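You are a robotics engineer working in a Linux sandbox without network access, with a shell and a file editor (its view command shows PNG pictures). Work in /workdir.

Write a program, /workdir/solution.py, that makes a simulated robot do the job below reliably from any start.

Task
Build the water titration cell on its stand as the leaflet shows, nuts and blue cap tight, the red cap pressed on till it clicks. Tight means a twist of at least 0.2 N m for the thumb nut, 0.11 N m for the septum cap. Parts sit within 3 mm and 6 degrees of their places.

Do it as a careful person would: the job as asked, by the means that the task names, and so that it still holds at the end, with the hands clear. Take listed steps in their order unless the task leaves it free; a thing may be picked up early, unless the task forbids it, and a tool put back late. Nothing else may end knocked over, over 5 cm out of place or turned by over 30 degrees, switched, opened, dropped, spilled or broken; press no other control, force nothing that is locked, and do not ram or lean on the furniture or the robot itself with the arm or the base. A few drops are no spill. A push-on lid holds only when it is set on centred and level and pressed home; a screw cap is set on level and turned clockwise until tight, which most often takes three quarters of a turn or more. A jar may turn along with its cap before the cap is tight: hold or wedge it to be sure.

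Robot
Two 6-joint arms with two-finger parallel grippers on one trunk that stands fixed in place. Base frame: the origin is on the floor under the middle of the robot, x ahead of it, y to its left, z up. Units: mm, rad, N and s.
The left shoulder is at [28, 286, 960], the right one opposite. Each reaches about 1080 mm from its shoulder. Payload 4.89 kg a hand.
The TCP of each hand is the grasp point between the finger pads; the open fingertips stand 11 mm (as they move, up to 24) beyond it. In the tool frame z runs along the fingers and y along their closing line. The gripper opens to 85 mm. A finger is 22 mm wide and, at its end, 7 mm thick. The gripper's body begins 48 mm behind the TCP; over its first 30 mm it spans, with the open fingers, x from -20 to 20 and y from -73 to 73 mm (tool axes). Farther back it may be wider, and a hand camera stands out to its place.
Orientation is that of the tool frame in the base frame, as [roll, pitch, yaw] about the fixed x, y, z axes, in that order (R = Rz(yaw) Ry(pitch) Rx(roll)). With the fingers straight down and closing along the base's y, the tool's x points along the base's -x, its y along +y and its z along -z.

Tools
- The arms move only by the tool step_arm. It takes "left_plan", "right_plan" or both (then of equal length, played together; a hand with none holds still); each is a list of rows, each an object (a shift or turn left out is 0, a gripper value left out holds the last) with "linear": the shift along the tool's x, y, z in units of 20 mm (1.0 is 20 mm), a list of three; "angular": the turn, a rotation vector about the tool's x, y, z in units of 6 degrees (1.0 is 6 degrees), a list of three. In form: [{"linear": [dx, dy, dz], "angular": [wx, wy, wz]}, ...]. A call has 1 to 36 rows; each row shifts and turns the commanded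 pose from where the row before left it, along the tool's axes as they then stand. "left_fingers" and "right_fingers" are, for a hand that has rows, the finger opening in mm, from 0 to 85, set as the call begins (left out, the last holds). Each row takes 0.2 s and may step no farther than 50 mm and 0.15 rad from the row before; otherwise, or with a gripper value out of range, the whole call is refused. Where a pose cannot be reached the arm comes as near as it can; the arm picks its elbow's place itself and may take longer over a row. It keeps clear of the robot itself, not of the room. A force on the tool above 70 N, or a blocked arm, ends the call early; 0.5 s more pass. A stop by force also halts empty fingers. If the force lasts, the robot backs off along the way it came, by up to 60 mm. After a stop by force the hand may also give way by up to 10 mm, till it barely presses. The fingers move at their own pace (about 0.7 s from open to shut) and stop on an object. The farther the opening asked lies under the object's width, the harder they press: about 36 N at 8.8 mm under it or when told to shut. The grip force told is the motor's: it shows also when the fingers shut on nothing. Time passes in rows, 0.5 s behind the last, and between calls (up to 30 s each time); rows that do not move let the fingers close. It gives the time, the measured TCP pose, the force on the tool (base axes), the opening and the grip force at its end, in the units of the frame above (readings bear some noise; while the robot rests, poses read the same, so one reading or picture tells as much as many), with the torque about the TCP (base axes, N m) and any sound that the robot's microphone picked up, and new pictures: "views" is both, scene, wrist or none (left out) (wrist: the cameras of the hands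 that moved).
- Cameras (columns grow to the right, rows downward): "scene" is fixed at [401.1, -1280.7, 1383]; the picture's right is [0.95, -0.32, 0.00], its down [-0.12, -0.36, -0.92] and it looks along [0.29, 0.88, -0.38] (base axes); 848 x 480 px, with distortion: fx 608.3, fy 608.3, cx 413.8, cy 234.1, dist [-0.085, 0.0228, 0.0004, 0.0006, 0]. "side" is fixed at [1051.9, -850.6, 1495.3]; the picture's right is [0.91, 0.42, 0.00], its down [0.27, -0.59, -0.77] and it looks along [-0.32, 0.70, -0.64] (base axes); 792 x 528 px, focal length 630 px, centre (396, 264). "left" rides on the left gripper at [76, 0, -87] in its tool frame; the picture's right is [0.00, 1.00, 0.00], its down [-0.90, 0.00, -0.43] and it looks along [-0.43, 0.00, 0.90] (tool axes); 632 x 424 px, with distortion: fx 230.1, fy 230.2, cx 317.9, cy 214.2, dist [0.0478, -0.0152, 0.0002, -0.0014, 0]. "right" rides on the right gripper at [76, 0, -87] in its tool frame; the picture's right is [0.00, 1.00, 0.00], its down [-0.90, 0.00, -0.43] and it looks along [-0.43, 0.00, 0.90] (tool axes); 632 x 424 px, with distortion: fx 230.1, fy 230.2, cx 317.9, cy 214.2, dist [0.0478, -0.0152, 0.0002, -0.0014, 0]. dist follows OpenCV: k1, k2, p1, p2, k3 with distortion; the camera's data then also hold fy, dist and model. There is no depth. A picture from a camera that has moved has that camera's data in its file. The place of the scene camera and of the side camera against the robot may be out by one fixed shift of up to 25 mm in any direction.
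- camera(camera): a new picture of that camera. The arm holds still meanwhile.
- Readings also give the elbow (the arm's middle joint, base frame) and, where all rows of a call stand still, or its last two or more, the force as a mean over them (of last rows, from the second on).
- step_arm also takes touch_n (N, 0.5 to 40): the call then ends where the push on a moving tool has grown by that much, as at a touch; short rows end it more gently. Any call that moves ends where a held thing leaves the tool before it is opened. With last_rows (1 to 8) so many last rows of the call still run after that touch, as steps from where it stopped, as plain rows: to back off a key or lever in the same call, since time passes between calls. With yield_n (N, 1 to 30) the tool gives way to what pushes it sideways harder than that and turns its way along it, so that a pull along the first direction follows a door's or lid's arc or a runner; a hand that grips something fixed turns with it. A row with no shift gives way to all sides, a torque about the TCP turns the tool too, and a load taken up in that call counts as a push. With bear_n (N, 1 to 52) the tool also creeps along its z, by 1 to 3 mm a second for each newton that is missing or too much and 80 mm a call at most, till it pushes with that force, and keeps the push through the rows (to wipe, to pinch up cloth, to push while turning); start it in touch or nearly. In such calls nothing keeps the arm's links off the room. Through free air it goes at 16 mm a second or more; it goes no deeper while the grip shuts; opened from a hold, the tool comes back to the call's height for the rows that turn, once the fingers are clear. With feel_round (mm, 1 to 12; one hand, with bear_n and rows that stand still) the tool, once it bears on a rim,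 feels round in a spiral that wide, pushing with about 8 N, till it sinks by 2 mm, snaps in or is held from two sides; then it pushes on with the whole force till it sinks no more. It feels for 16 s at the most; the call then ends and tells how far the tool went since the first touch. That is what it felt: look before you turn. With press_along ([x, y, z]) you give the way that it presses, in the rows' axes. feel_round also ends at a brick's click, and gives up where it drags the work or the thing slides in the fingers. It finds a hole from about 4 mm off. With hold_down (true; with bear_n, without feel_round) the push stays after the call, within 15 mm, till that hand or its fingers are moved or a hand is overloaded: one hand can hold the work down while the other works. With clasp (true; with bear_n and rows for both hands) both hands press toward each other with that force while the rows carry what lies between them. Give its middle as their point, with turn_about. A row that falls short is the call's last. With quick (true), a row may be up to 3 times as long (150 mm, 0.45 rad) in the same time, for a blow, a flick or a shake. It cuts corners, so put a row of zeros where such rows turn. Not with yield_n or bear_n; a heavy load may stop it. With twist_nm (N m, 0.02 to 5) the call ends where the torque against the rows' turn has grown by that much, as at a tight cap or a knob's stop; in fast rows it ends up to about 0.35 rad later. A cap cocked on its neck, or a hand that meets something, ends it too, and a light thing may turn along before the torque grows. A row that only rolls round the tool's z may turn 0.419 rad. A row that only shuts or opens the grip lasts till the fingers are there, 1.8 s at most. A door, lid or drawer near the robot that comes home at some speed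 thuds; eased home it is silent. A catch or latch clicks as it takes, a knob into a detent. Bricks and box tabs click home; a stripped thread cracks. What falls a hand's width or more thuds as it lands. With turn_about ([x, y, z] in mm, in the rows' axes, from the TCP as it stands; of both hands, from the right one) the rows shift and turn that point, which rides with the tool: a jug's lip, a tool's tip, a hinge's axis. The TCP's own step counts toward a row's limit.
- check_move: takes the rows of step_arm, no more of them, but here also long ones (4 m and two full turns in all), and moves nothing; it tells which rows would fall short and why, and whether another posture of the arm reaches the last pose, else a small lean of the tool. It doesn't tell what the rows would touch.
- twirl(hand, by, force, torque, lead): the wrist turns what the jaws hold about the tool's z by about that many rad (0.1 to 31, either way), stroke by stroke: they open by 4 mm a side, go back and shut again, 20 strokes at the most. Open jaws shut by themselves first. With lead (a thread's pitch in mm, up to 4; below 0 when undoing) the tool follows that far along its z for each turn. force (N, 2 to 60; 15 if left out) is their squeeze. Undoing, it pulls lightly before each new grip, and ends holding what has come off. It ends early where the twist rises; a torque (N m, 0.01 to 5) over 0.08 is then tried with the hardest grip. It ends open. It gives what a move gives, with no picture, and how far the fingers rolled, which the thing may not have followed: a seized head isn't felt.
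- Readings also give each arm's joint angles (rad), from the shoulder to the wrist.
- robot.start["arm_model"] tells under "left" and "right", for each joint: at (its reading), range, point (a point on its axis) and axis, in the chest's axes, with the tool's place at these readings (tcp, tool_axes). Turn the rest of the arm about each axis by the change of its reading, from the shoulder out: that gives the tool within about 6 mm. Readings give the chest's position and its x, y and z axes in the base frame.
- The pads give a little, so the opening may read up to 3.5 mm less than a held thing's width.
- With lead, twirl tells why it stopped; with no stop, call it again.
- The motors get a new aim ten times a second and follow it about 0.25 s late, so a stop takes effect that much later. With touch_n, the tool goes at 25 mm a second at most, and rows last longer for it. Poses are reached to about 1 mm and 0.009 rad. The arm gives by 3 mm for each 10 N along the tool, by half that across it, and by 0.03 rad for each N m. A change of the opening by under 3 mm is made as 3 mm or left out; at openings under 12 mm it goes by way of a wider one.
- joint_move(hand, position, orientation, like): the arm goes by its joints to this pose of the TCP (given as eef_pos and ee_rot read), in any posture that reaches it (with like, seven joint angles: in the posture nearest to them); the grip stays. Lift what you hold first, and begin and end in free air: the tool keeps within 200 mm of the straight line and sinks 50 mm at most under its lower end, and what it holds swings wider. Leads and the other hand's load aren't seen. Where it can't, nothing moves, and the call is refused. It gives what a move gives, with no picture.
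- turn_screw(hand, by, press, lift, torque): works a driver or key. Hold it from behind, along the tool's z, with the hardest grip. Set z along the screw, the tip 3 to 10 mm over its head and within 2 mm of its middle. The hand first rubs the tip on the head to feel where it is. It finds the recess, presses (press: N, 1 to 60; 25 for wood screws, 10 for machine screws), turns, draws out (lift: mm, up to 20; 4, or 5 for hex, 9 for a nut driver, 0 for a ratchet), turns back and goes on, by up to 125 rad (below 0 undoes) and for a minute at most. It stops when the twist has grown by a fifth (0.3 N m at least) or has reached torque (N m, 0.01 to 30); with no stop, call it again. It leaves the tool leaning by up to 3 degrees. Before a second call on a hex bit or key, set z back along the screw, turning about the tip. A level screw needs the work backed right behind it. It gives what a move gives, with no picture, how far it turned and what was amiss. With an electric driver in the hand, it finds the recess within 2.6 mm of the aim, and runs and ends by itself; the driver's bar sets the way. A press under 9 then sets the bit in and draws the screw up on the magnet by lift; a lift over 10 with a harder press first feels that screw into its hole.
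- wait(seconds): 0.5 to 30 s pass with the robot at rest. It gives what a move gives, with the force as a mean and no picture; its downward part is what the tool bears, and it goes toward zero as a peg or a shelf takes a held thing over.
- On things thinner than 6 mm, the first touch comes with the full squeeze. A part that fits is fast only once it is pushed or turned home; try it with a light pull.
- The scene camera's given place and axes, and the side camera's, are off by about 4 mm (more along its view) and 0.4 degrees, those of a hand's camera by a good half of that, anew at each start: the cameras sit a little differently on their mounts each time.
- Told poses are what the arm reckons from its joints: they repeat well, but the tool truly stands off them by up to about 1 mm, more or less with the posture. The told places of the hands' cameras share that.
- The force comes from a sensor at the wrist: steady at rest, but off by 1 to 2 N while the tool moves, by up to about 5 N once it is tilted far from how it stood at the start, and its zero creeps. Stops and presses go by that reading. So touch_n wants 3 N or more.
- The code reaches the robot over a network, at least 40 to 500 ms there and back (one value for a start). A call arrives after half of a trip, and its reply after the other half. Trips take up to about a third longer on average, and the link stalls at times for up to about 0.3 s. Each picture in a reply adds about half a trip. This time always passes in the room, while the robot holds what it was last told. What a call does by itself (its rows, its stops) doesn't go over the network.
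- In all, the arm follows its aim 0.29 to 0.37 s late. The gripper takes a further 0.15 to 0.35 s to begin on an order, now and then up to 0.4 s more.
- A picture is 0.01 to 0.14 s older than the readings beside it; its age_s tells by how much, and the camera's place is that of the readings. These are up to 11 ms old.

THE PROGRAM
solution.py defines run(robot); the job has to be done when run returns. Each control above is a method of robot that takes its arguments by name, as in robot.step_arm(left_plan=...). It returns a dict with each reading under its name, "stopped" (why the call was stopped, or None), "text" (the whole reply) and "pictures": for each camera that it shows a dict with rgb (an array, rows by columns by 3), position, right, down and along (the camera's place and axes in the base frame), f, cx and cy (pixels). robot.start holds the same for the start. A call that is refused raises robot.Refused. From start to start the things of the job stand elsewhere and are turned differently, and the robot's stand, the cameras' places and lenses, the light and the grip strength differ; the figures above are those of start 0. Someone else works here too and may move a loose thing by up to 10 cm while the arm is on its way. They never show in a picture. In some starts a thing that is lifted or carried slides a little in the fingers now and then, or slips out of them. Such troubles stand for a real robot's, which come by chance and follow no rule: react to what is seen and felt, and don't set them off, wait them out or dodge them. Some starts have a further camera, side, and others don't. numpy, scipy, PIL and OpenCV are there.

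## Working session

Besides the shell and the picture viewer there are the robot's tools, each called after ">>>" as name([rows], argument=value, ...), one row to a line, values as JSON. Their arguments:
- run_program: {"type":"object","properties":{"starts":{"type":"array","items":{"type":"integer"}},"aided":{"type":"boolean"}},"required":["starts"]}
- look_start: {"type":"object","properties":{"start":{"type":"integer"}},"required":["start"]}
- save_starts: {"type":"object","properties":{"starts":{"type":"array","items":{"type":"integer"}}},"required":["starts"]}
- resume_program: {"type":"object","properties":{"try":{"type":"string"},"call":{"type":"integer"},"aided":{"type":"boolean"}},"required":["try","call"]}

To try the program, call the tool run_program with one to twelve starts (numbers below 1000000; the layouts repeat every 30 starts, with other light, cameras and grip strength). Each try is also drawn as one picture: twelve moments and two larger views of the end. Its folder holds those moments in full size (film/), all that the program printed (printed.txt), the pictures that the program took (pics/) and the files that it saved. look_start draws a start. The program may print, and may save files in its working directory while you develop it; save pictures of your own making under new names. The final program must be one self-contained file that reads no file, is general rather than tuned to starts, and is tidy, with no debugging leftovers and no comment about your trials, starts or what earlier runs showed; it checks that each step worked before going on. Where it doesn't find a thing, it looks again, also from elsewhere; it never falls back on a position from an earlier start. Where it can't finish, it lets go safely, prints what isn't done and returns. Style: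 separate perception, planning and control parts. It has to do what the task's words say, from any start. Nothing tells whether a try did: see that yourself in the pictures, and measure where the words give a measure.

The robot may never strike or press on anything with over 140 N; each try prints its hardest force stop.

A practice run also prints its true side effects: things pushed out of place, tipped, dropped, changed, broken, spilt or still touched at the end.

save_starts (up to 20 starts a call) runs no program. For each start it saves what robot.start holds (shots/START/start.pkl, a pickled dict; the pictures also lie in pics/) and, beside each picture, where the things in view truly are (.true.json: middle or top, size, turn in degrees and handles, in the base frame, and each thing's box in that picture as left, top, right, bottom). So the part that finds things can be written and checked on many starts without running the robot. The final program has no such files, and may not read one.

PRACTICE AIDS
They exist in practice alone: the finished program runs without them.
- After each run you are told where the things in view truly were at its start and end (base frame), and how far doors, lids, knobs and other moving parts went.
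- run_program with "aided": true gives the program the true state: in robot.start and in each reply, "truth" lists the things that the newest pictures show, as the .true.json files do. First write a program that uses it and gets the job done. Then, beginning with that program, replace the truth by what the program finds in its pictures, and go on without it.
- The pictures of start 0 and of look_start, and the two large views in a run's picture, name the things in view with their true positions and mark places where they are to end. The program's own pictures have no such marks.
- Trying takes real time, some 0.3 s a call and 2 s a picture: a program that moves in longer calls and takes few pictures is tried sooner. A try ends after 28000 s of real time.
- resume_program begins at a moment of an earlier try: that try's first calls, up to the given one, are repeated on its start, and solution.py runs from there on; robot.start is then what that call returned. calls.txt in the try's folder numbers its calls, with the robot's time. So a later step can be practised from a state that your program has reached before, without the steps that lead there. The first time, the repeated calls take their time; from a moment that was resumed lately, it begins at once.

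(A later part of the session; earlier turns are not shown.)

```bash
cd /workdir/w; cat src/00_head.py src/10_shape.py src/15_things.py
```

```text
"""Builds the water titration cell on its stand, in the order of the leaflet.

The file has five parts: the shapes of the things, perception, planning, control, and the job itself.
Units are mm, rad, N and s; poses are 4 x 4 matrices in the base frame unless said otherwise.
"""
import collections
import contextlib
import copy
import functools
import itertools
import re

import cv2
import numpy as np
from scipy.ndimage import maximum_filter
from scipy.spatial import ConvexHull
from scipy.spatial.distance import cdist
from scipy.spatial.transform import Rotation

HANDS = ('left', 'right')
BENCH = 740.0
UP = np.array([0.0, 0.0, 1.0])
DEG = np.pi / 180


def turn(axis, angle):
    return Rotation.from_rotvec(np.asarray(axis, float) * angle).as_matrix()


def rot_x(a):
    c, s = np.cos(a), np.sin(a)
    return np.array([[1, 0, 0], [0, c, -s], [0, s, c]])


def rot_y(a):
    c, s = np.cos(a), np.sin(a)
    return np.array([[c, 0, s], [0, 1, 0], [-s, 0, c]])


def rot_z(a):
    c, s = np.cos(a), np.sin(a)
    return np.array([[c, -s, 0], [s, c, 0], [0, 0, 1]])


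def pose(place=(0, 0, 0), axes=None):
    T = np.eye(4)
    T[:3, 3] = place
    if axes is not None:
        T[:3, :3] = axes
    return T


def inverse(T):
    return pose(-T[:3, :3].T @ T[:3, 3], T[:3, :3].T)


def apply(T, points):
    return np.asarray(points, float) @ T[:3, :3].T + T[:3, 3]


def shifted(T, by):
    return pose(T[:3, 3] + by, T[:3, :3])


def turned(T, axes, about):
    """T after the rotation `axes` about the point `about`."""
    return pose(about + axes @ (T[:3, 3] - about), axes @ T[:3, :3])


def unit(v):
    return v / np.maximum(np.linalg.norm(v, axis=-1, keepdims=True), 1e-9)


def heading(T):
    return np.arctan2(T[1, 0], T[0, 0])


def angle_between(a, b):
    return float(np.arccos(np.clip(unit(a) @ unit(b), -1, 1)))


def apart(A, B):
    """Level distance between two poses."""
    return float(np.linalg.norm(A[:2, 3] - B[:2, 3]))


def circle(n):
    a = np.arange(n) * 2 * np.pi / n
    return np.stack([np.cos(a), np.sin(a), 0 * a], 1)


# ======================================================================================================
# Shapes
# ======================================================================================================

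class Tube:
    """A cylinder along z, with a bore if `inner` is given. Clear tubes hide nothing."""

    def __init__(self, outer, low, high, inner=0.0, at=(0, 0), colour=None, clear=False, edges='tbijs'):
        self.outer, self.low, self.high, self.inner = outer, low, high, inner
        self.at = np.array([at[0], at[1], 0.0])
        self.colour, self.clear, self.kinds = colour, clear, edges

    def edges(self, eye, spacing):
        """Points and tangents of the top and bottom rims (t, b), those of the bore (i, j) and the sides (s)."""
        for kind, radius, z in zip('tbij', (self.outer, self.outer, self.inner, self.inner), (self.high, self.low) * 2):
            if kind in self.kinds and radius:
                ring = circle(int(np.clip(2 * np.pi * radius / spacing, 6, 72)))
                yield self.at + ring * radius + UP * z, np.cross(UP, ring)
        to_eye = (eye - self.at)[:2]
        if 's' in self.kinds and np.linalg.norm(to_eye) > 1.05 * self.outer:
            length = self.high - self.low
            n = int(np.clip(length / spacing + 0.5, 1, 24))
            z = self.low + (np.arange(n) + 0.5) * length / n
            for sign in (-1, 1):
                a = np.arctan2(to_eye[1], to_eye[0]) + sign * np.arccos(self.outer / np.linalg.norm(to_eye))
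                yield self.at + self.outer * np.array([np.cos(a), np.sin(a), 0]) + np.outer(z, UP), np.tile(UP, (n, 1))

    def hides(self, points, eye):
        p, d = points - self.at, eye - points
        with np.errstate(divide='ignore', invalid='ignore'):
            a, b = (self.low + 0.1 - p[:, 2]) / d[:, 2], (self.high - 0.1 - p[:, 2]) / d[:, 2]
            first, last = np.maximum(np.minimum(a, b), 0), np.minimum(np.maximum(a, b), 1)
            nearest = np.clip(-(p[:, :2] * d[:, :2]).sum(1) / ((d[:, :2] ** 2).sum(1) + 1e-9), first, last)
            r_first, r_last, r_nearest = (np.linalg.norm(p[:, :2] + t[:, None] * d[:, :2], axis=1)
                                          for t in (first, last, nearest))
            bore = self.inner + 0.1 if self.inner else -1
            return (first < last) & (r_nearest < self.outer - 0.1) & (np.maximum(r_first, r_last) > bore)

    def surface(self, spacing, margin=0.0):
        """Points on the wall and both ends, `margin` away from the rims."""
        heights = np.linspace(self.low + margin, self.high - margin, int((self.high - self.low) / spacing) + 2)
        radii = np.linspace(self.inner + margin, self.outer - margin, int((self.outer - self.inner) / spacing) + 2)
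        rings = [(self.outer, z) for z in heights] + [(r, z) for r in radii for z in (self.low, self.high)]
        return np.vstack([self.at + circle(int(2 * np.pi * r / spacing) + 4) * r + UP * z for r, z in rings])


class Slab:
    """A convex outline (anticlockwise) drawn out along z."""

    def __init__(self, outline, low, high, colour=None, edges='t'):
        self.corners = np.column_stack([outline, np.zeros(len(outline))])
        self.sides = np.roll(self.corners, -1, 0) - self.corners
        self.normals = unit(np.cross(self.sides, UP))
        self.low, self.high, self.colour, self.clear, self.kinds = low, high, colour, False, edges

    @classmethod
    def box(cls, x0, x1, y0, y1, low, high, **options):
        return cls([(x0, y0), (x1, y0), (x1, y1), (x0, y1)], low, high, **options)

    def rim(self, spacing):
        lengths = np.linalg.norm(self.sides, axis=1)
        ends = np.cumsum(lengths)
        along = np.arange(spacing / 2, ends[-1], spacing)
        side = np.searchsorted(ends, along)
        tangents = unit(self.sides)[side]
        return self.corners[side] + tangents * (along - (ends - lengths)[side])[:, None], tangents

    def edges(self, eye, spacing):
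        points, tangents = self.rim(2 * spacing)
        for kind, z in (('t', self.high), ('b', self.low)):
            if kind in self.kinds:
                yield points + UP * z, tangents

    def hides(self, points, eye):
        normals = np.vstack([self.normals, UP, -UP])
        limits = np.r_[(self.normals * self.corners).sum(1), self.high, -self.low] - 0.1
        room, rate = limits - points @ normals.T, (eye - points) @ normals.T + 1e-9
        first = np.where(rate < 0, room / rate, 0).max(1)
        last = np.where(rate > 0, room / rate, 1).min(1)
        return np.maximum(first, 0) < np.minimum(last, 1)

    def surface(self, spacing, margin=0.0):
        rim = self.rim(spacing)[0]
        wall = [rim + UP * z for z in np.linspace(self.low + margin, self.high - margin,
                                                  int((self.high - self.low) / spacing) + 2)]
        lo, hi = self.corners.min(0), self.corners.max(0)
        grid = np.array(list(itertools.product(np.arange(lo[0], hi[0], spacing), np.arange(lo[1], hi[1], spacing),
                                               [self.high])))
        inside = (grid @ self.normals.T < (self.normals * self.corners).sum(1) - margin).all(1)
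        return np.vstack(wall + [grid[inside], self.corners + UP * self.high])


class Shape:
    """Tubes and slabs in one frame, whose origin is the middle of the underside."""

    def __init__(self, *pieces, spacing=3.0):
        self.pieces = pieces
        self.cloud = np.vstack([piece.surface(spacing) for piece in pieces])
        self.height = self.cloud[:, 2].max()
        self.radius = np.linalg.norm(self.cloud[:, :2], axis=1).max()
        self.small = bool(self.radius < 20)
        self.middle = UP * self.height / 2
        self.extent = np.linalg.norm(self.cloud - self.middle, axis=1).max()
        painted = [piece for piece in pieces if piece.colour]
        self.colour = painted[0].colour if painted else None
        self.paint = np.vstack([piece.surface(spacing, 1.2) for piece in painted or pieces])

    def hides(self, points, eye):
        hidden = np.zeros(len(points), bool)
        for piece in self.pieces:
            if not piece.clear:
                hidden |= piece.hides(points, eye)
        return hidden

    def edges(self, eye, spacing):
        points, tangents = map(np.vstack, zip(*(e for piece in self.pieces for e in piece.edges(eye, spacing))))
        seen = ~self.hides(points, eye)
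        return points[seen], tangents[seen]

    def outline(self, level):
        """The edges on one level, as seen from straight above."""
        points, tangents = self.edges(UP * 1e5, 0.5)
        on_it = (np.abs(points[:, 2] - level) < 0.6) & (tangents[:, 2] == 0)
        return points[on_it], tangents[on_it]


def rounded_outline(*discs):
    points = np.vstack([circle(48)[:, :2] * radius + (x, y) for x, y, radius in discs])
    return points[ConvexHull(points).vertices]


# The stand's frame has x from the left post to the right one and y to the back; the cover's is the same.
POSTS = [(-72.0, 30.0), (72.0, 30.0)]
PORTS = {'generator': (-20.5, 20.5), 'bush': (20.5, 20.5), 'septum': (-20.5, -20.5), 'stopper': (20.5, -20.5)}
COLLARS = [('generator', 15, 11), ('bush', 11.8, 8), ('septum', 9.2, 5.5), ('stopper', 10.2, 6.4)]
HOLES = [(-66, 24, 11.2), (-46, -24, 8.3), (-21, 24, 6.8), (0, -24, 6.8), (23, 24, 4.6), (46, -24, 5.6), (69, 24, 3.4)]

SHAPES = {
    'stand': Shape(Slab.box(-95, 95, -70, 70, 0, 25), Slab.box(-112.5, 112.5, -57, 57, 0, 3, edges=''),
                   *[Tube(5.5, 3, 8, at=(x, y), edges='') for x in (-104, 104) for y in (-46.5, 46.5)],
                   Tube(36, 25, 38, 30),
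                   *[Tube(7, 25, 110, at=at, edges='ts') for at in POSTS],
                   *[Tube(4, 110, 134, at=at, edges='s') for at in POSTS],
                   *[Tube(3, 134, 135, at=at, edges='t') for at in POSTS], spacing=4),
    'stud': Shape(Tube(4, 0, 24, edges='s'), Tube(3, 24, 25, edges='t')),
    'leaflet': Shape(Slab.box(-210, 210, 0, 297, -2, 0), spacing=8),
    'holder': Shape(Slab.box(-92, 92, -48, 48, 0, 30),
                    *[Tube(r, 29.9, 30, at=(x, y), edges='t', clear=True) for x, y, r in HOLES], spacing=4),
    'cell': Shape(Tube(27.5, 0, 28, 24.5, clear=True, edges='i'), Tube(24.5, 0, 4.5, clear=True, edges='t'),
                  Tube(34, 28, 33, 28, clear=True, edges=''), Tube(41, 33, 42, 34, clear=True, edges=''),
                  Tube(46.5, 42, 81, 43.5, clear=True, edges='ib'), Tube(54, 73, 77, 46.5, clear=True, edges='tj'),
                  spacing=4),
    'seal ring': Shape(Tube(55, 0, 8, 48, colour='orange')),
    'stirrer': Shape(Tube(4.5, 1.5, 23.5, colour='white', edges='s'), Tube(3, 0, 25, edges='tb')),
    'cover': Shape(Slab(rounded_outline((0, 0, 56), *[(x, y, 14.5) for x, y in POSTS]), 0, 10, colour='white'),
                   *[Tube(outer, 10, 24, bore + 0.8, at=PORTS[port], edges='t') for port, outer, bore in COLLARS],
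                   *[Tube(bore, 23.1, 23.2, at=PORTS[port], edges='t', clear=True) for port, _, bore in COLLARS],
                   *[Tube(4.6, 9.9, 10, at=at, edges='t', clear=True) for at in POSTS], spacing=4),
    'nut': Shape(Tube(9, 0, 3, 4.2, edges='bjs'), Tube(12.5, 3, 15, 4.2, colour='metal', edges='tbis')),
    'septum': Shape(Tube(5, 0, 6), Tube(8.5, 6, 14, colour='pink')),
    'blue cap': Shape(Tube(14, 0, 19.5, 9, colour='blue', edges='tbjs'), Tube(9.2, 17, 19.5, 4, edges='i')),
    'stopper': Shape(Tube(6.1, 0, 12, 3, colour='purple', edges='bjs'),
                     Tube(9.5, 12, 22, 3, colour='purple', edges='tbis')),
    'bush': Shape(Tube(7.6, 0, 14, 4.5, colour='black', edges='bjs'),
                  Tube(11, 14, 24, 4.5, colour='black', edges='tbis')),
    'drain': Shape(Tube(2.5, 0, 70), Tube(6, 70, 88, colour='yellow')),
    'indicator': Shape(Tube(4, 0, 70), Tube(7, 70, 96, colour='green'), Tube(3.5, 96, 101)),
    'generator': Shape(Tube(10.5, 0, 62, clear=True), Tube(14, 62, 86, 7.5, colour='blue')),
    'drying tube': Shape(Tube(7, 0, 16), Tube(11, 16, 62),
                         Tube(11, 22, 55.5, 10.9, colour='tan', edges='tb', clear=True), Tube(8.5, 62, 70)),
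    'red cap': Shape(Tube(11.5, 0, 8, 8.7, colour='red', edges='bjs'), Tube(11.5, 8, 13, colour='red', edges='ts')),
}


# Where a part is gripped: its width there, the stretch along its axis, how far to either side of the axis
# the fingertips have to stay above that stretch once the part is in place, the gripped spot seen from above,
# and how far the middle of the fingertips may be from that spot.
Grip = collections.namedtuple('Grip', 'width low high ledge at aside', defaults=(11, (0, 0), 16))
GRIPS = {
    'cell': Grip(11.5, 62, 81, 11, (0, 48.3)),
    'seal ring': Grip(7.5, 3, 8, 11, (0, 51.3)),
    'stirrer': Grip(9, 0, 25),
    'cover': Grip(30, 11.5, 24, 20, PORTS['generator'], 2),
    'nut': Grip(25.5, 2.5, 15, 20),
    'septum': Grip(17, 7.2, 14, 4),
    'blue cap': Grip(28, 10, 19.5, 20),
    'stopper': Grip(19, 13.3, 22, 4),
    'bush': Grip(22, 15.3, 24, 5),
    'drain': Grip(12, 72, 88, 8),
    'indicator': Grip(14, 73, 96, 8),
    'generator': Grip(28, 66, 86, 8),
    'drying tube': Grip(22, 38, 62, 0),
    'red cap': Grip(23, 2, 13, 0),
}
SPARE_GRIPS = {'drying tube': Grip(22, 16, 34), 'generator': Grip(21, 25, 48), 'indicator': Grip(8, 35, 57)}
RODS = ('drain', 'indicator')
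CANNOT_STAND = ('stirrer', *RODS)
HARDEST_PUSH = 58

# The leaflet's steps: the part, what it goes on, its place in the stand's frame, how far it slides in on the way there
# and how far short of it the hand may be stopped; the push that then sends it home; the twist that makes it tight,
# with its thread's pitch; and how far above its place it has to be let go.
Step = collections.namedtuple('Step', 'kind host place entry short push twist pitch drop', defaults=(0,) * 4)
STEPS = [
    Step('cell', 'stand', pose((0, 0, 25)), 13, 4),
    Step('seal ring', 'cell', pose((0, 0, 102)), 4, 3, drop=2),
    Step('stirrer', 'cell', pose((-12.5, 0, 34), rot_y(np.pi / 2)), 0, 8, drop=32),
    Step('cover', 'stand', pose((0, 0, 110)), 25, 3),
    *[Step('nut', 'stud', pose((*post, 120)), 15, 10.5, twist=0.33, pitch=1.25) for post in POSTS],
    Step('septum', 'cover', pose((*PORTS['septum'], 128)), 6, 3.5, push=20),
    Step('blue cap', 'septum', pose((*PORTS['septum'], 126.3)), 16, 10.5, twist=0.22, pitch=2.7),
    Step('stopper', 'cover', pose((*PORTS['stopper'], 122)), 12, 9.5, push=50),
    Step('bush', 'cover', pose((*PORTS['bush'], 120)), 14, 11.5, push=50),
    Step('drain', 'stopper', pose((*PORTS['stopper'], 74)), 70, 15, push=25),
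    Step('indicator', 'bush', pose((*PORTS['bush'], 76)), 68, 15, push=25),
    Step('generator', 'cover', pose((*PORTS['generator'], 74.3)), 60, 15, push=25),
    Step('drying tube', 'generator', pose((*PORTS['generator'], 142)), 18, 14, push=25),
    Step('red cap', 'drying tube', pose((*PORTS['generator'], 204)), 8, 5.5, push=50),
]


def finger_tip(opening):
    """How far the fingertips stand beyond the TCP."""
    return float(np.interp(opening, [0, 12, 25, 40, 60, 72, 85], [24.2, 24.6, 24.0, 22.7, 19.2, 15.8, 10.9]))


def pad_shape(opening, thickness=7.2):
    """Both finger pads, in the tool frame after a quarter turn about its x."""
    tip = finger_tip(opening)
    outline = rounded_outline((6, tip - 5, 5), (-6, tip - 5, 5), (10.5, tip - 37, 0.5), (-10.5, tip - 37, 0.5))
    return Shape(*[Slab(outline, low, low + thickness, edges='tb') for low in (opening / 2, -opening / 2 - thickness)])


def lowest_tip(axes, opening=0):
    """The point between the fingertips that touches a level face, in the tool frame."""
    lean = np.clip(-axes[2, 0], -0.9, 0.9)
    corner = np.array([6 * np.clip(lean / 0.05, -1, 1), 0, finger_tip(opening) - 5])
    return corner + 5 * np.array([lean, 0, np.sqrt(1 - lean ** 2)])


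@functools.lru_cache(64)
def hand_boxes(opening):
    """The hand as boxes in the tool frame: their poses and half sizes. The two pads come first."""
    y, z = opening / 2, finger_tip(opening)
    crank = np.interp(opening, [10, 40, 85], [60, 63, 66]), np.interp(opening, [10, 40, 85], [-65, -72, -87])
    links = [((y + 3.75, z - 33.75), (y + 3.75, z - 3.75), 3.75, 11), ((y + 10.5, z - 42), (y + 10.5, z - 9.5), 3.5, 8),
             ((y + 8, z - 45), (y + 26, z - 51), 6, 13.5), ((y + 7.7, z - 44.5), (13, -78), 6.5, 20),
             ((y + 26, z - 51), crank, 6, 13.5)]
    boxes = []
    for a, b, thick, wide in links:
        for side in (1, -1):
            a3, b3 = np.array([0, side * a[0], a[1]]), np.array([0, side * b[0], b[1]])
            along = b3 - a3
            boxes.append((pose((a3 + b3) / 2, rot_x(np.arctan2(-along[1], along[2]))),
                          (wide, thick, np.linalg.norm(along) / 2 + thick)))
    for x, z, half in ((0, -56, (20, 28, 8)), (0, -83, (20, 56, 20)), (0, -150, (38, 38, 50)),
                       (-44, -102, (12, 18, 20)), (85, -101, (18, 22, 17)), (53, -118, (17, 10, 13))):
        boxes.append((pose((x, 0, z)), half))
    return np.array([T for T, _ in boxes]), np.array([half for _, half in boxes], float)


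CUBE = np.array(list(itertools.product((-1, 1), repeat=3)))


@functools.lru_cache(64)
def hand_corners(opening):
    return np.array([apply(T, CUBE * half) for T, half in zip(*hand_boxes(opening))])
```

```bash
cd /workdir/w; cat src/20_view.py
```

```text
# ======================================================================================================
# Perception
# ======================================================================================================

# Hue (degrees), its spread and the least chroma of each colour, against the bench as the neutral one.
HUES = {'red': (34, 11, 0.3), 'orange': (50, 10, 0.4), 'pink': (24, 14, 0.17), 'yellow': (75, 14, 0.28),
        'green': (163, 25, 0.2), 'blue': (-117, 18, 0.27), 'purple': (-51, 22, 0.14), 'tan': (58, 14, 0.2)}


def ramp(x, low, high):
    return np.clip((x - low) / (high - low), 0, 1)


def camera_pose(picture):
    axes = np.column_stack([picture[k] for k in ('right', 'down', 'along')])
    return pose(picture['position'], Rotation.from_matrix(axes).as_matrix())


class Camera:
    """What is learned about a camera: the correction of its told pose, and the bench's colour in it."""

    def __init__(self):
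        self.mount = np.eye(4)
        self.neutral = None


class View:
    """One picture, less the parts that the boxes in `masked` cover."""

    def __init__(self, picture, camera, masked=()):
        self.told = camera_pose(picture)
        self.camera = camera
        self.focal = np.array([picture['f'], picture.get('fy', picture['f'])])
        self.centre = np.array([picture['cx'], picture['cy']])
        self.dist = np.array(picture.get('dist', np.zeros(5)), float)
        raw = picture['rgb'].astype(np.float32)
        grain = 1.5 * np.median(np.abs(raw - cv2.blur(raw, (3, 3))))
        self.rgb = cv2.GaussianBlur(raw, (0, 0), 0.7 + 0.08 * min(grain, 6))
        self.floor = 1.5 + 0.25 * grain
        self.slant = slant_field(self.rgb, self.floor)
        self.free = self.uncovered(masked)
        self.clipped = np.float32(self.rgb.max(2) > 250)
        self.glare = np.float32(cv2.erode(self.rgb.min(2), None) > 250)
        if camera.neutral is None:
            camera.neutral = np.median(self.rgb[self.free > 0], axis=0)
        self.tints = {}

    def uncovered(self, boxes):
        free = np.zeros(self.rgb.shape[:2], np.uint8)
        free[4:-4, 4:-4] = 1
        for corners in boxes:
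            outline = cv2.convexHull(np.round(self.project(corners)).astype(np.int32))
            cv2.fillConvexPoly(free, outline, 0)
            cv2.polylines(free, [outline], True, 0, 3)
        return free

    def tint(self, colour):
        """How much each pixel has this colour (0 to 1). Black and white are judged against their surroundings;
        'edgy' stands for any edge.
        """
        if colour == 'edgy':
            return np.hypot(self.slant[..., 0], self.slant[..., 1])
        if colour not in self.tints:
            r, g, b = np.log((self.rgb + 8) / (self.camera.neutral + 8)).transpose(2, 0, 1)
            hue = (r - g) / 2 ** 0.5 + 1j * (r + g - 2 * b) / 6 ** 0.5
            if colour in HUES:
                angle, spread, chroma = HUES[colour]
                off = np.angle(hue * np.exp(-1j * angle * DEG)) / (spread * DEG)
                tint = np.exp(-off ** 4) * ramp(np.abs(hue), 0.4 * chroma, chroma)
            else:
                light = self.rgb.mean(2)
                wide, close = (cv2.resize(cv2.medianBlur(light[::4, ::4].astype(np.uint8), size), light.shape[::-1])
                               for size in (29, 9))
                contrast = np.log((light + 8) / (8.0 + (np.minimum(wide, close) if colour == 'white' else wide)))
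                low, high = {'black': (-0.1, -0.45), 'white': (0.1, 0.35), 'metal': (-0.5, -0.1)}[colour]
                tint = ramp(contrast, low, high) * ramp(np.abs(hue), 0.3, 0.2)
            self.tints[colour] = tint.astype(np.float32)
        return self.tints[colour]

    @property
    def frame(self):
        return self.told @ self.camera.mount

    @property
    def eye(self):
        return self.frame[:3, 3]

    def project(self, points):
        frame = self.frame
        p = (points - frame[:3, 3]) @ frame[:3, :3]
        depth = np.maximum(p[..., 2], 1e-2)
        x, y = np.clip(p[..., 0] / depth, -4, 4), np.clip(p[..., 1] / depth, -4, 4)
        k1, k2, p1, p2, k3 = self.dist
        r2 = np.minimum(x * x + y * y, 3.0)
        gain = 1 + r2 * (k1 + r2 * (k2 + r2 * k3))
        return np.stack([x * gain + 2 * p1 * x * y + p2 * (r2 + 2 * x * x),
                         y * gain + p1 * (r2 + 2 * y * y) + 2 * p2 * x * y], -1) * self.focal + self.centre

    @staticmethod
    def read(image, pixels, how=cv2.INTER_LINEAR):
        grid = pixels.astype(np.float32).reshape(len(pixels), -1, 2)
        return cv2.remap(image, grid, None, how).reshape(pixels.shape[:-1] + image.shape[2:])

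    def shows(self, pixels):
        return self.read(self.free, pixels, cv2.INTER_NEAREST) > 0

    def edges(self, shape, T, others=(), spacing=3.0):
        """The edges of a shape at T that face this camera: their points and their normals in the picture."""
        eye = self.eye
        step = spacing * np.linalg.norm(eye - T[:3, 3]) / self.focal[0]
        points, tangents = shape.edges(apply(inverse(T), eye), step)
        points, tangents = apply(T, points), tangents @ T[:3, :3].T
        seen = self.unhidden(points, others) & (np.abs((unit(points - eye) * tangents).sum(1)) < 0.93)
        points, tangents = points[seen], tangents[seen]
        along = unit(self.project(points + 0.1 * tangents) - self.project(points))
        return points, np.column_stack([-along[:, 1], along[:, 0]])

    def unhidden(self, points, others):
        """Which points none of the `others` (shapes with poses) hides."""
        eye, seen = self.eye, np.ones(len(points), bool)
        sight = unit(points - eye)
        for shape, T in others:
            to_it = apply(T, shape.middle) - eye
            near = seen & (to_it @ to_it - (sight @ to_it) ** 2 < shape.extent ** 2)
            if near.any():
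                back = inverse(T)
                seen[near] = ~shape.hides(apply(back, points[near]), apply(back, eye))
        return seen

    def agreement(self, pixels, normals):
        """1 where the picture has an edge with this normal, 0 where it has none, -1 where one crosses."""
        slant = self.read(self.slant, pixels)
        nx, ny = normals[..., 0], normals[..., 1]
        return slant[..., 0] * (nx * nx - ny * ny) + slant[..., 1] * 2 * nx * ny

    def nearest_edges(self, pixels, normals, reach):
        """How far along each normal the likeliest edge lies (px), and how clear it is (0 to 1)."""
        steps = np.arange(-reach - 1, reach + 1.01, 0.5)
        line = pixels[:, None] + normals[:, None] * steps[:, None]
        colours = self.read(self.rgb, line, cv2.INTER_CUBIC)
        slope = np.linalg.norm(colours[:, 2:] - colours[:, :-2], axis=2)
        before, here, after, steps = slope[:, :-2], slope[:, 1:-1], slope[:, 2:], steps[2:-2]
        fits = np.maximum(self.agreement(line[:, 2:-2], normals[:, None]), 0) * self.shows(line[:, 2:-2])
        merit = (here > before) * (here >= after) * fits * np.sqrt(here) * np.exp(-(steps / reach) ** 2)
        best = np.arange(len(pixels)), merit.argmax(1)
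        a, b, c = before[best], here[best], after[best]
        offset = steps[best[1]] + 0.25 * np.clip((a - c) / (a - 2 * b + c - 1e-6), -2, 2)
        return offset, (merit[best] > 0) * fits[best] * np.minimum(b / (6 * self.floor), 1)


class HandView(View):
    """A picture from a hand's camera, less the parts that the hand covers."""

    def __init__(self, picture, camera, tool, opening):
        self.tool, self.opening = tool, opening
        self.boxes = apply(tool, hand_corners(opening)[:12])
        super().__init__(picture, camera, self.boxes)

    def with_fingers(self):
        """The same picture with the fingertips left in, and their frame."""
        view = copy.copy(self)
        view.free = self.uncovered(self.boxes[4:])
        return view, self.tool @ pose(axes=rot_x(np.pi / 2))


def slant_field(rgb, floor):
    """The direction of the colour gradient as a doubled angle, fading where it is weaker than `floor`."""
    gx, gy = (cv2.Sobel(rgb, cv2.CV_32F, *order, scale=0.125) for order in ((1, 0), (0, 1)))
    xx, yy, xy = (gx * gx).sum(2), (gy * gy).sum(2), (gx * gy).sum(2)
    return np.dstack([xx - yy, 2 * xy]) / (xx + yy + np.float32(3 * floor ** 2))[..., None]


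def edge_match(shape, T, views, shifts=None, others=()):
    """Mean agreement of the pictures with a shape's edges, at T or at each of several shifts from it.

    An edge that is lost in glare counts little against it.
    """
    moves = np.zeros((1, 3)) if shifts is None else shifts
    total, count = np.zeros(len(moves)), np.zeros(len(moves))
    for view in views:
        points, normals = view.edges(shape, T, others)
        if len(points):
            pixels = view.project(points + moves[:, None])
            shown = view.shows(pixels)
            total += (view.agreement(pixels, normals) * shown).sum(1)
            count += (shown * (1 - 0.7 * view.read(view.glare, pixels))).sum(1)
    match = total / (count + 8)
    return match[0] if shifts is None else match


ON_BENCH = (5, 5, 0, 0, 0, 0)
FLAT = (5, 5, 0, 0, 0, 0.1)
FREE = (4, 4, 4, 0.1, 0.1, 0.1)
MOUNT_DOUBT = np.array([2.5, 2.5, 2.5, 0.005, 0.005, 0.005])


def twist(step):
    return pose(step[:3], Rotation.from_rotvec(step[3:]).as_matrix())


def untwist(T):
    return np.r_[T[:3, 3], Rotation.from_matrix(T[:3, :3]).as_rotvec()]


def edge_equations(view, shape, T, reach, others):
    """Each edge point, the gradient of its picture position along its normal, its offset and its weight."""
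    points, normals = view.edges(shape, T, others)
    pixels = view.project(points)
    shown = view.shows(pixels) if len(points) else np.zeros(0, bool)
    if not shown.any():
        return None
    points, normals, pixels = points[shown], normals[shown], pixels[shown]
    offset, weight = view.nearest_edges(pixels, normals, reach)
    gradient = ((view.project(points[:, None] + 0.1 * np.eye(3)) - pixels[:, None]) * normals[:, None]).sum(2) / 0.1
    return points, gradient, offset, weight


def fit(items, reaches=(5, 3, 2, 1.5), others=(), camera=None, axes=np.eye(3)):
    """Moves shapes till their edges lie on those in the pictures, and returns their poses.

    An item is a shape, a first pose, its views and the doubt about its shifts and turns along `axes` (0: fixed).
    If a camera is given, its mount is corrected along with them.
    """
    poses = [item[1] for item in items]
    doubt = np.concatenate([item[3] for item in items] + [MOUNT_DOUBT * bool(camera)]).astype(float)
    moved = np.zeros(len(doubt))
    for reach in reaches:
        rows, offsets, weights = [], [], []
        for k, (shape, _, views, _) in enumerate(items):
            middle = apply(poses[k], shape.middle)
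            for view in views:
                found = edge_equations(view, shape, poses[k], reach, others)
                if found is None:
                    continue
                points, gradient, offset, weight = found
                block = np.zeros((len(points), len(doubt)))
                block[:, 6 * k:6 * k + 6] = np.hstack([gradient @ axes, np.cross(points - middle, gradient) @ axes])
                if view.camera is camera:
                    own = view.frame[:3, :3]
                    block[:, -6:] = -np.hstack([gradient @ own, np.cross(points - view.eye, gradient) @ own])
                rows.append(block * doubt), offsets.append(offset), weights.append(weight)
        if not rows:
            break
        rows, offsets, weights = np.vstack(rows), np.concatenate(offsets), np.concatenate(weights)
        if camera:
            moved[-6:] = untwist(camera.mount) / MOUNT_DOUBT
        step = np.zeros(len(doubt))
        for _ in range(6):
            weighted = rows * (weights / (1 + ((offsets - rows @ step) / (0.3 * reach)) ** 2) ** 2)[:, None]
            step = np.linalg.solve(weighted.T @ rows + np.eye(len(doubt)), weighted.T @ offsets - moved)
        moved += step
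        step = (step * doubt).reshape(-1, 6)
        for k, item in enumerate(items):
            spin = Rotation.from_rotvec(axes @ step[k, 3:]).as_matrix()
            poses[k] = shifted(turned(poses[k], spin, apply(poses[k], item[0].middle)), axes @ step[k, :3])
        if camera:
            camera.mount = camera.mount @ twist(step[-1])
    return poses


def refine(shape, T, views, doubt, **options):
    return fit([(shape, T, views, doubt)], **options)[0]


def colour_match(shape, T, views, others=()):
    """How much of a shape's painted surface has its colour in the pictures."""
    total, count = 0.0, 0.0
    points = apply(T, shape.paint)
    for view in views:
        pixels = view.project(points)
        seen = view.shows(pixels) & view.unhidden(points, [(shape, T), *others])
        weight = seen / np.linalg.norm(view.eye - T[:3, 3]) ** 2
        tint = view.read(view.tint(shape.colour), pixels)
        washed_out = view.read(view.clipped, pixels) * (1 - tint) * (shape.colour in HUES)
        total, count = total + weight @ tint, count + weight @ (1 - 0.85 * washed_out)
    return total / count if count else 0.0


def clarities(shape, T, views, others=()):
    """How sharply the pictures show each point of a shape's edges (0 to 1)."""
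    found = [[]]
    for view in views:
        points, normals = view.edges(shape, T, others, 1.5)
        pixels = view.project(points)
        shown = view.shows(pixels) if len(points) else np.zeros(0, bool)
        if shown.any():
            pixels, normals = pixels[shown], normals[shown]
            step = np.linalg.norm(view.read(view.rgb, pixels + normals) - view.read(view.rgb, pixels - normals), axis=1)
            found.append(np.maximum(view.agreement(pixels, normals), 0) * np.minimum(step / (24 * view.floor), 1))
    return np.concatenate(found)


def likeness(shape, T, views, others=()):
    """How much the pictures look like this shape at T (0 to 1). Metal is told from a shadow by its sharp edges."""
    match = edge_match(shape, T, views, others=others)
    if shape.colour == 'metal' and match > 0:
        match = min(match, 1.5 * clarities(shape, T, views, others).mean())
    return match * min(1.0, 0.1 + 1.5 * colour_match(shape, T, views, others)) if shape.colour else match


def shows_through(shape, T, views, others):
    """How clearly the pictures show those edges of the other things that a shape at T would hide."""
    total, count, middle = 0.0, 8, apply(T, shape.middle)
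    near = [(other, P) for other, P in others if cdist([middle], apply(P, other.cloud)).min() < 2 * shape.extent]
    for view, (other, P) in itertools.product(views, near):
        points, normals = view.edges(other, P, others)
        hidden = ~view.unhidden(points, [(shape, T)])
        if hidden.any():
            pixels = view.project(points[hidden])
            total += view.agreement(pixels, normals[hidden]) @ view.shows(pixels)
            count += view.shows(pixels).sum()
    return total / count


def clearer(shape, T, rival, views, others=()):
    """By how much the pictures favour a rival pose over T. Clear edges count for a pose, faint ones against it."""
    own, rivals = (clarities(shape, P, views, others) - 0.39 for P in (T, rival))
    return (rivals.sum() - own.sum()) / (1 + (len(own) + len(rivals)) / 2)


class Chart:
    """A level grid round a frame's origin, on which pictures are laid out as if seen from straight above."""

    def __init__(self, frame, low, high, cell):
        self.frame, self.low, self.cell = frame, low, cell
        x, y = np.meshgrid(np.arange(low[0], high[0], cell), np.arange(low[1], high[1], cell))
        self.points = apply(frame, np.dstack([x, y, 0 * x]))
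        self.points[..., 2] = BENCH

    def vacant(self, others):
        """0 under and close by the `others`, 1 elsewhere."""
        vacant = np.ones(self.points.shape[:2], np.uint8)
        for shape, T in others:
            cells = (apply(inverse(self.frame) @ T, shape.cloud)[:, :2] - self.low) / self.cell
            cv2.fillConvexPoly(vacant, cv2.convexHull(np.round(cells).astype(np.int32)), 0)
        return cv2.erode(vacant, None)

    def drape(self, others):
        """Lifts the grid onto the tops of the `others`."""
        tops = np.full(self.points.shape[:2], BENCH)
        for shape, T in others:
            points = apply(T, shape.cloud)
            x, y = np.round((apply(inverse(self.frame), points)[:, :2] - self.low) / self.cell).astype(int).T
            on_it = (x >= 0) & (x < tops.shape[1]) & (y >= 0) & (y < tops.shape[0])
            np.maximum.at(tops, (y[on_it], x[on_it]), points[on_it, 2])
        self.points[..., 2] = cv2.morphologyEx(tops, cv2.MORPH_CLOSE, np.ones((3, 3)))

    def blobs(self, views, colour, height, radius):
        """How much of a disc round each grid point, `height` above the bench, has this colour."""
        total, count = 0, 0
        for view in views:
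            pixels = view.project(self.points + UP * height)
            weight = view.shows(pixels) * np.float32(300 / np.linalg.norm(self.points - view.eye, axis=2)) ** 3
            total, count = total + view.read(view.tint(colour), pixels) * weight, count + weight
        mean = total / (count + 0.05)
        inside, around = (cv2.GaussianBlur(mean, (0, 0), k * radius / self.cell) for k in (0.5, 1.5))
        return inside - 0.7 * around

    def outlines(self, views, points, tangents, yaws):
        """The best agreement of a level outline with the pictures at each grid point, and its yaw."""
        slant, count = 0, 0
        for view in views:
            pixels = view.project(self.points + UP * points[:, 2].mean())
            weight = cv2.erode(np.float32(view.shows(pixels)), None)
            weight *= np.float32(300 / np.linalg.norm(self.points - view.eye, axis=2)) ** 2
            slant = slant + slant_field(view.read(view.rgb, pixels), view.floor) * weight[..., None]
            count = count + weight
        slant = slant / (count[..., None] + 0.3 * np.median(count[count > 0]) if count.any() else 1)
        n = int(np.linalg.norm(points[:, :2], axis=1).max() / self.cell) + 2
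        scores = []
        for yaw in yaws:
            axes = self.frame[:3, :3].T @ rot_z(yaw)
            (x, y, _), (tx, ty, _) = np.round(axes @ points.T / self.cell).astype(int) + n, axes @ tangents.T
            mask = np.zeros((2, 2 * n + 1, 2 * n + 1), np.float32)
            np.add.at(mask, (0, y, x), ty * ty - tx * tx)
            np.add.at(mask, (1, y, x), -2 * tx * ty)
            scores.append(sum(cv2.filter2D(slant[..., k], -1, mask[k] / len(x), borderType=cv2.BORDER_CONSTANT)
                              for k in (0, 1)))
        return np.max(scores, 0), np.asarray(yaws)[np.argmax(scores, 0)]

    def peaks(self, score, count, least):
        """The grid indices of the highest peaks."""
        top = (score == maximum_filter(score, int(12 / self.cell) * 2 + 1)) & (score > max(least, 0.35 * score.max()))
        return [tuple(k) for k in np.argwhere(top)[np.argsort(-score[top])[:count]]]


def level_shifts(reach, step):
    line = np.arange(-reach, reach + step / 2, step)
    return np.array(list(itertools.product(line, line, [0.0])))


def best_of(shape, poses, views, shifts, others=()):
    """The best match among these poses, each tried at all the shifts."""
    matches = np.array([edge_match(shape, T, views, shifts, others) for T in poses])
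    k, j = np.unravel_index(matches.argmax(), matches.shape)
    return matches[k, j], shifted(poses[k], shifts[j])
```

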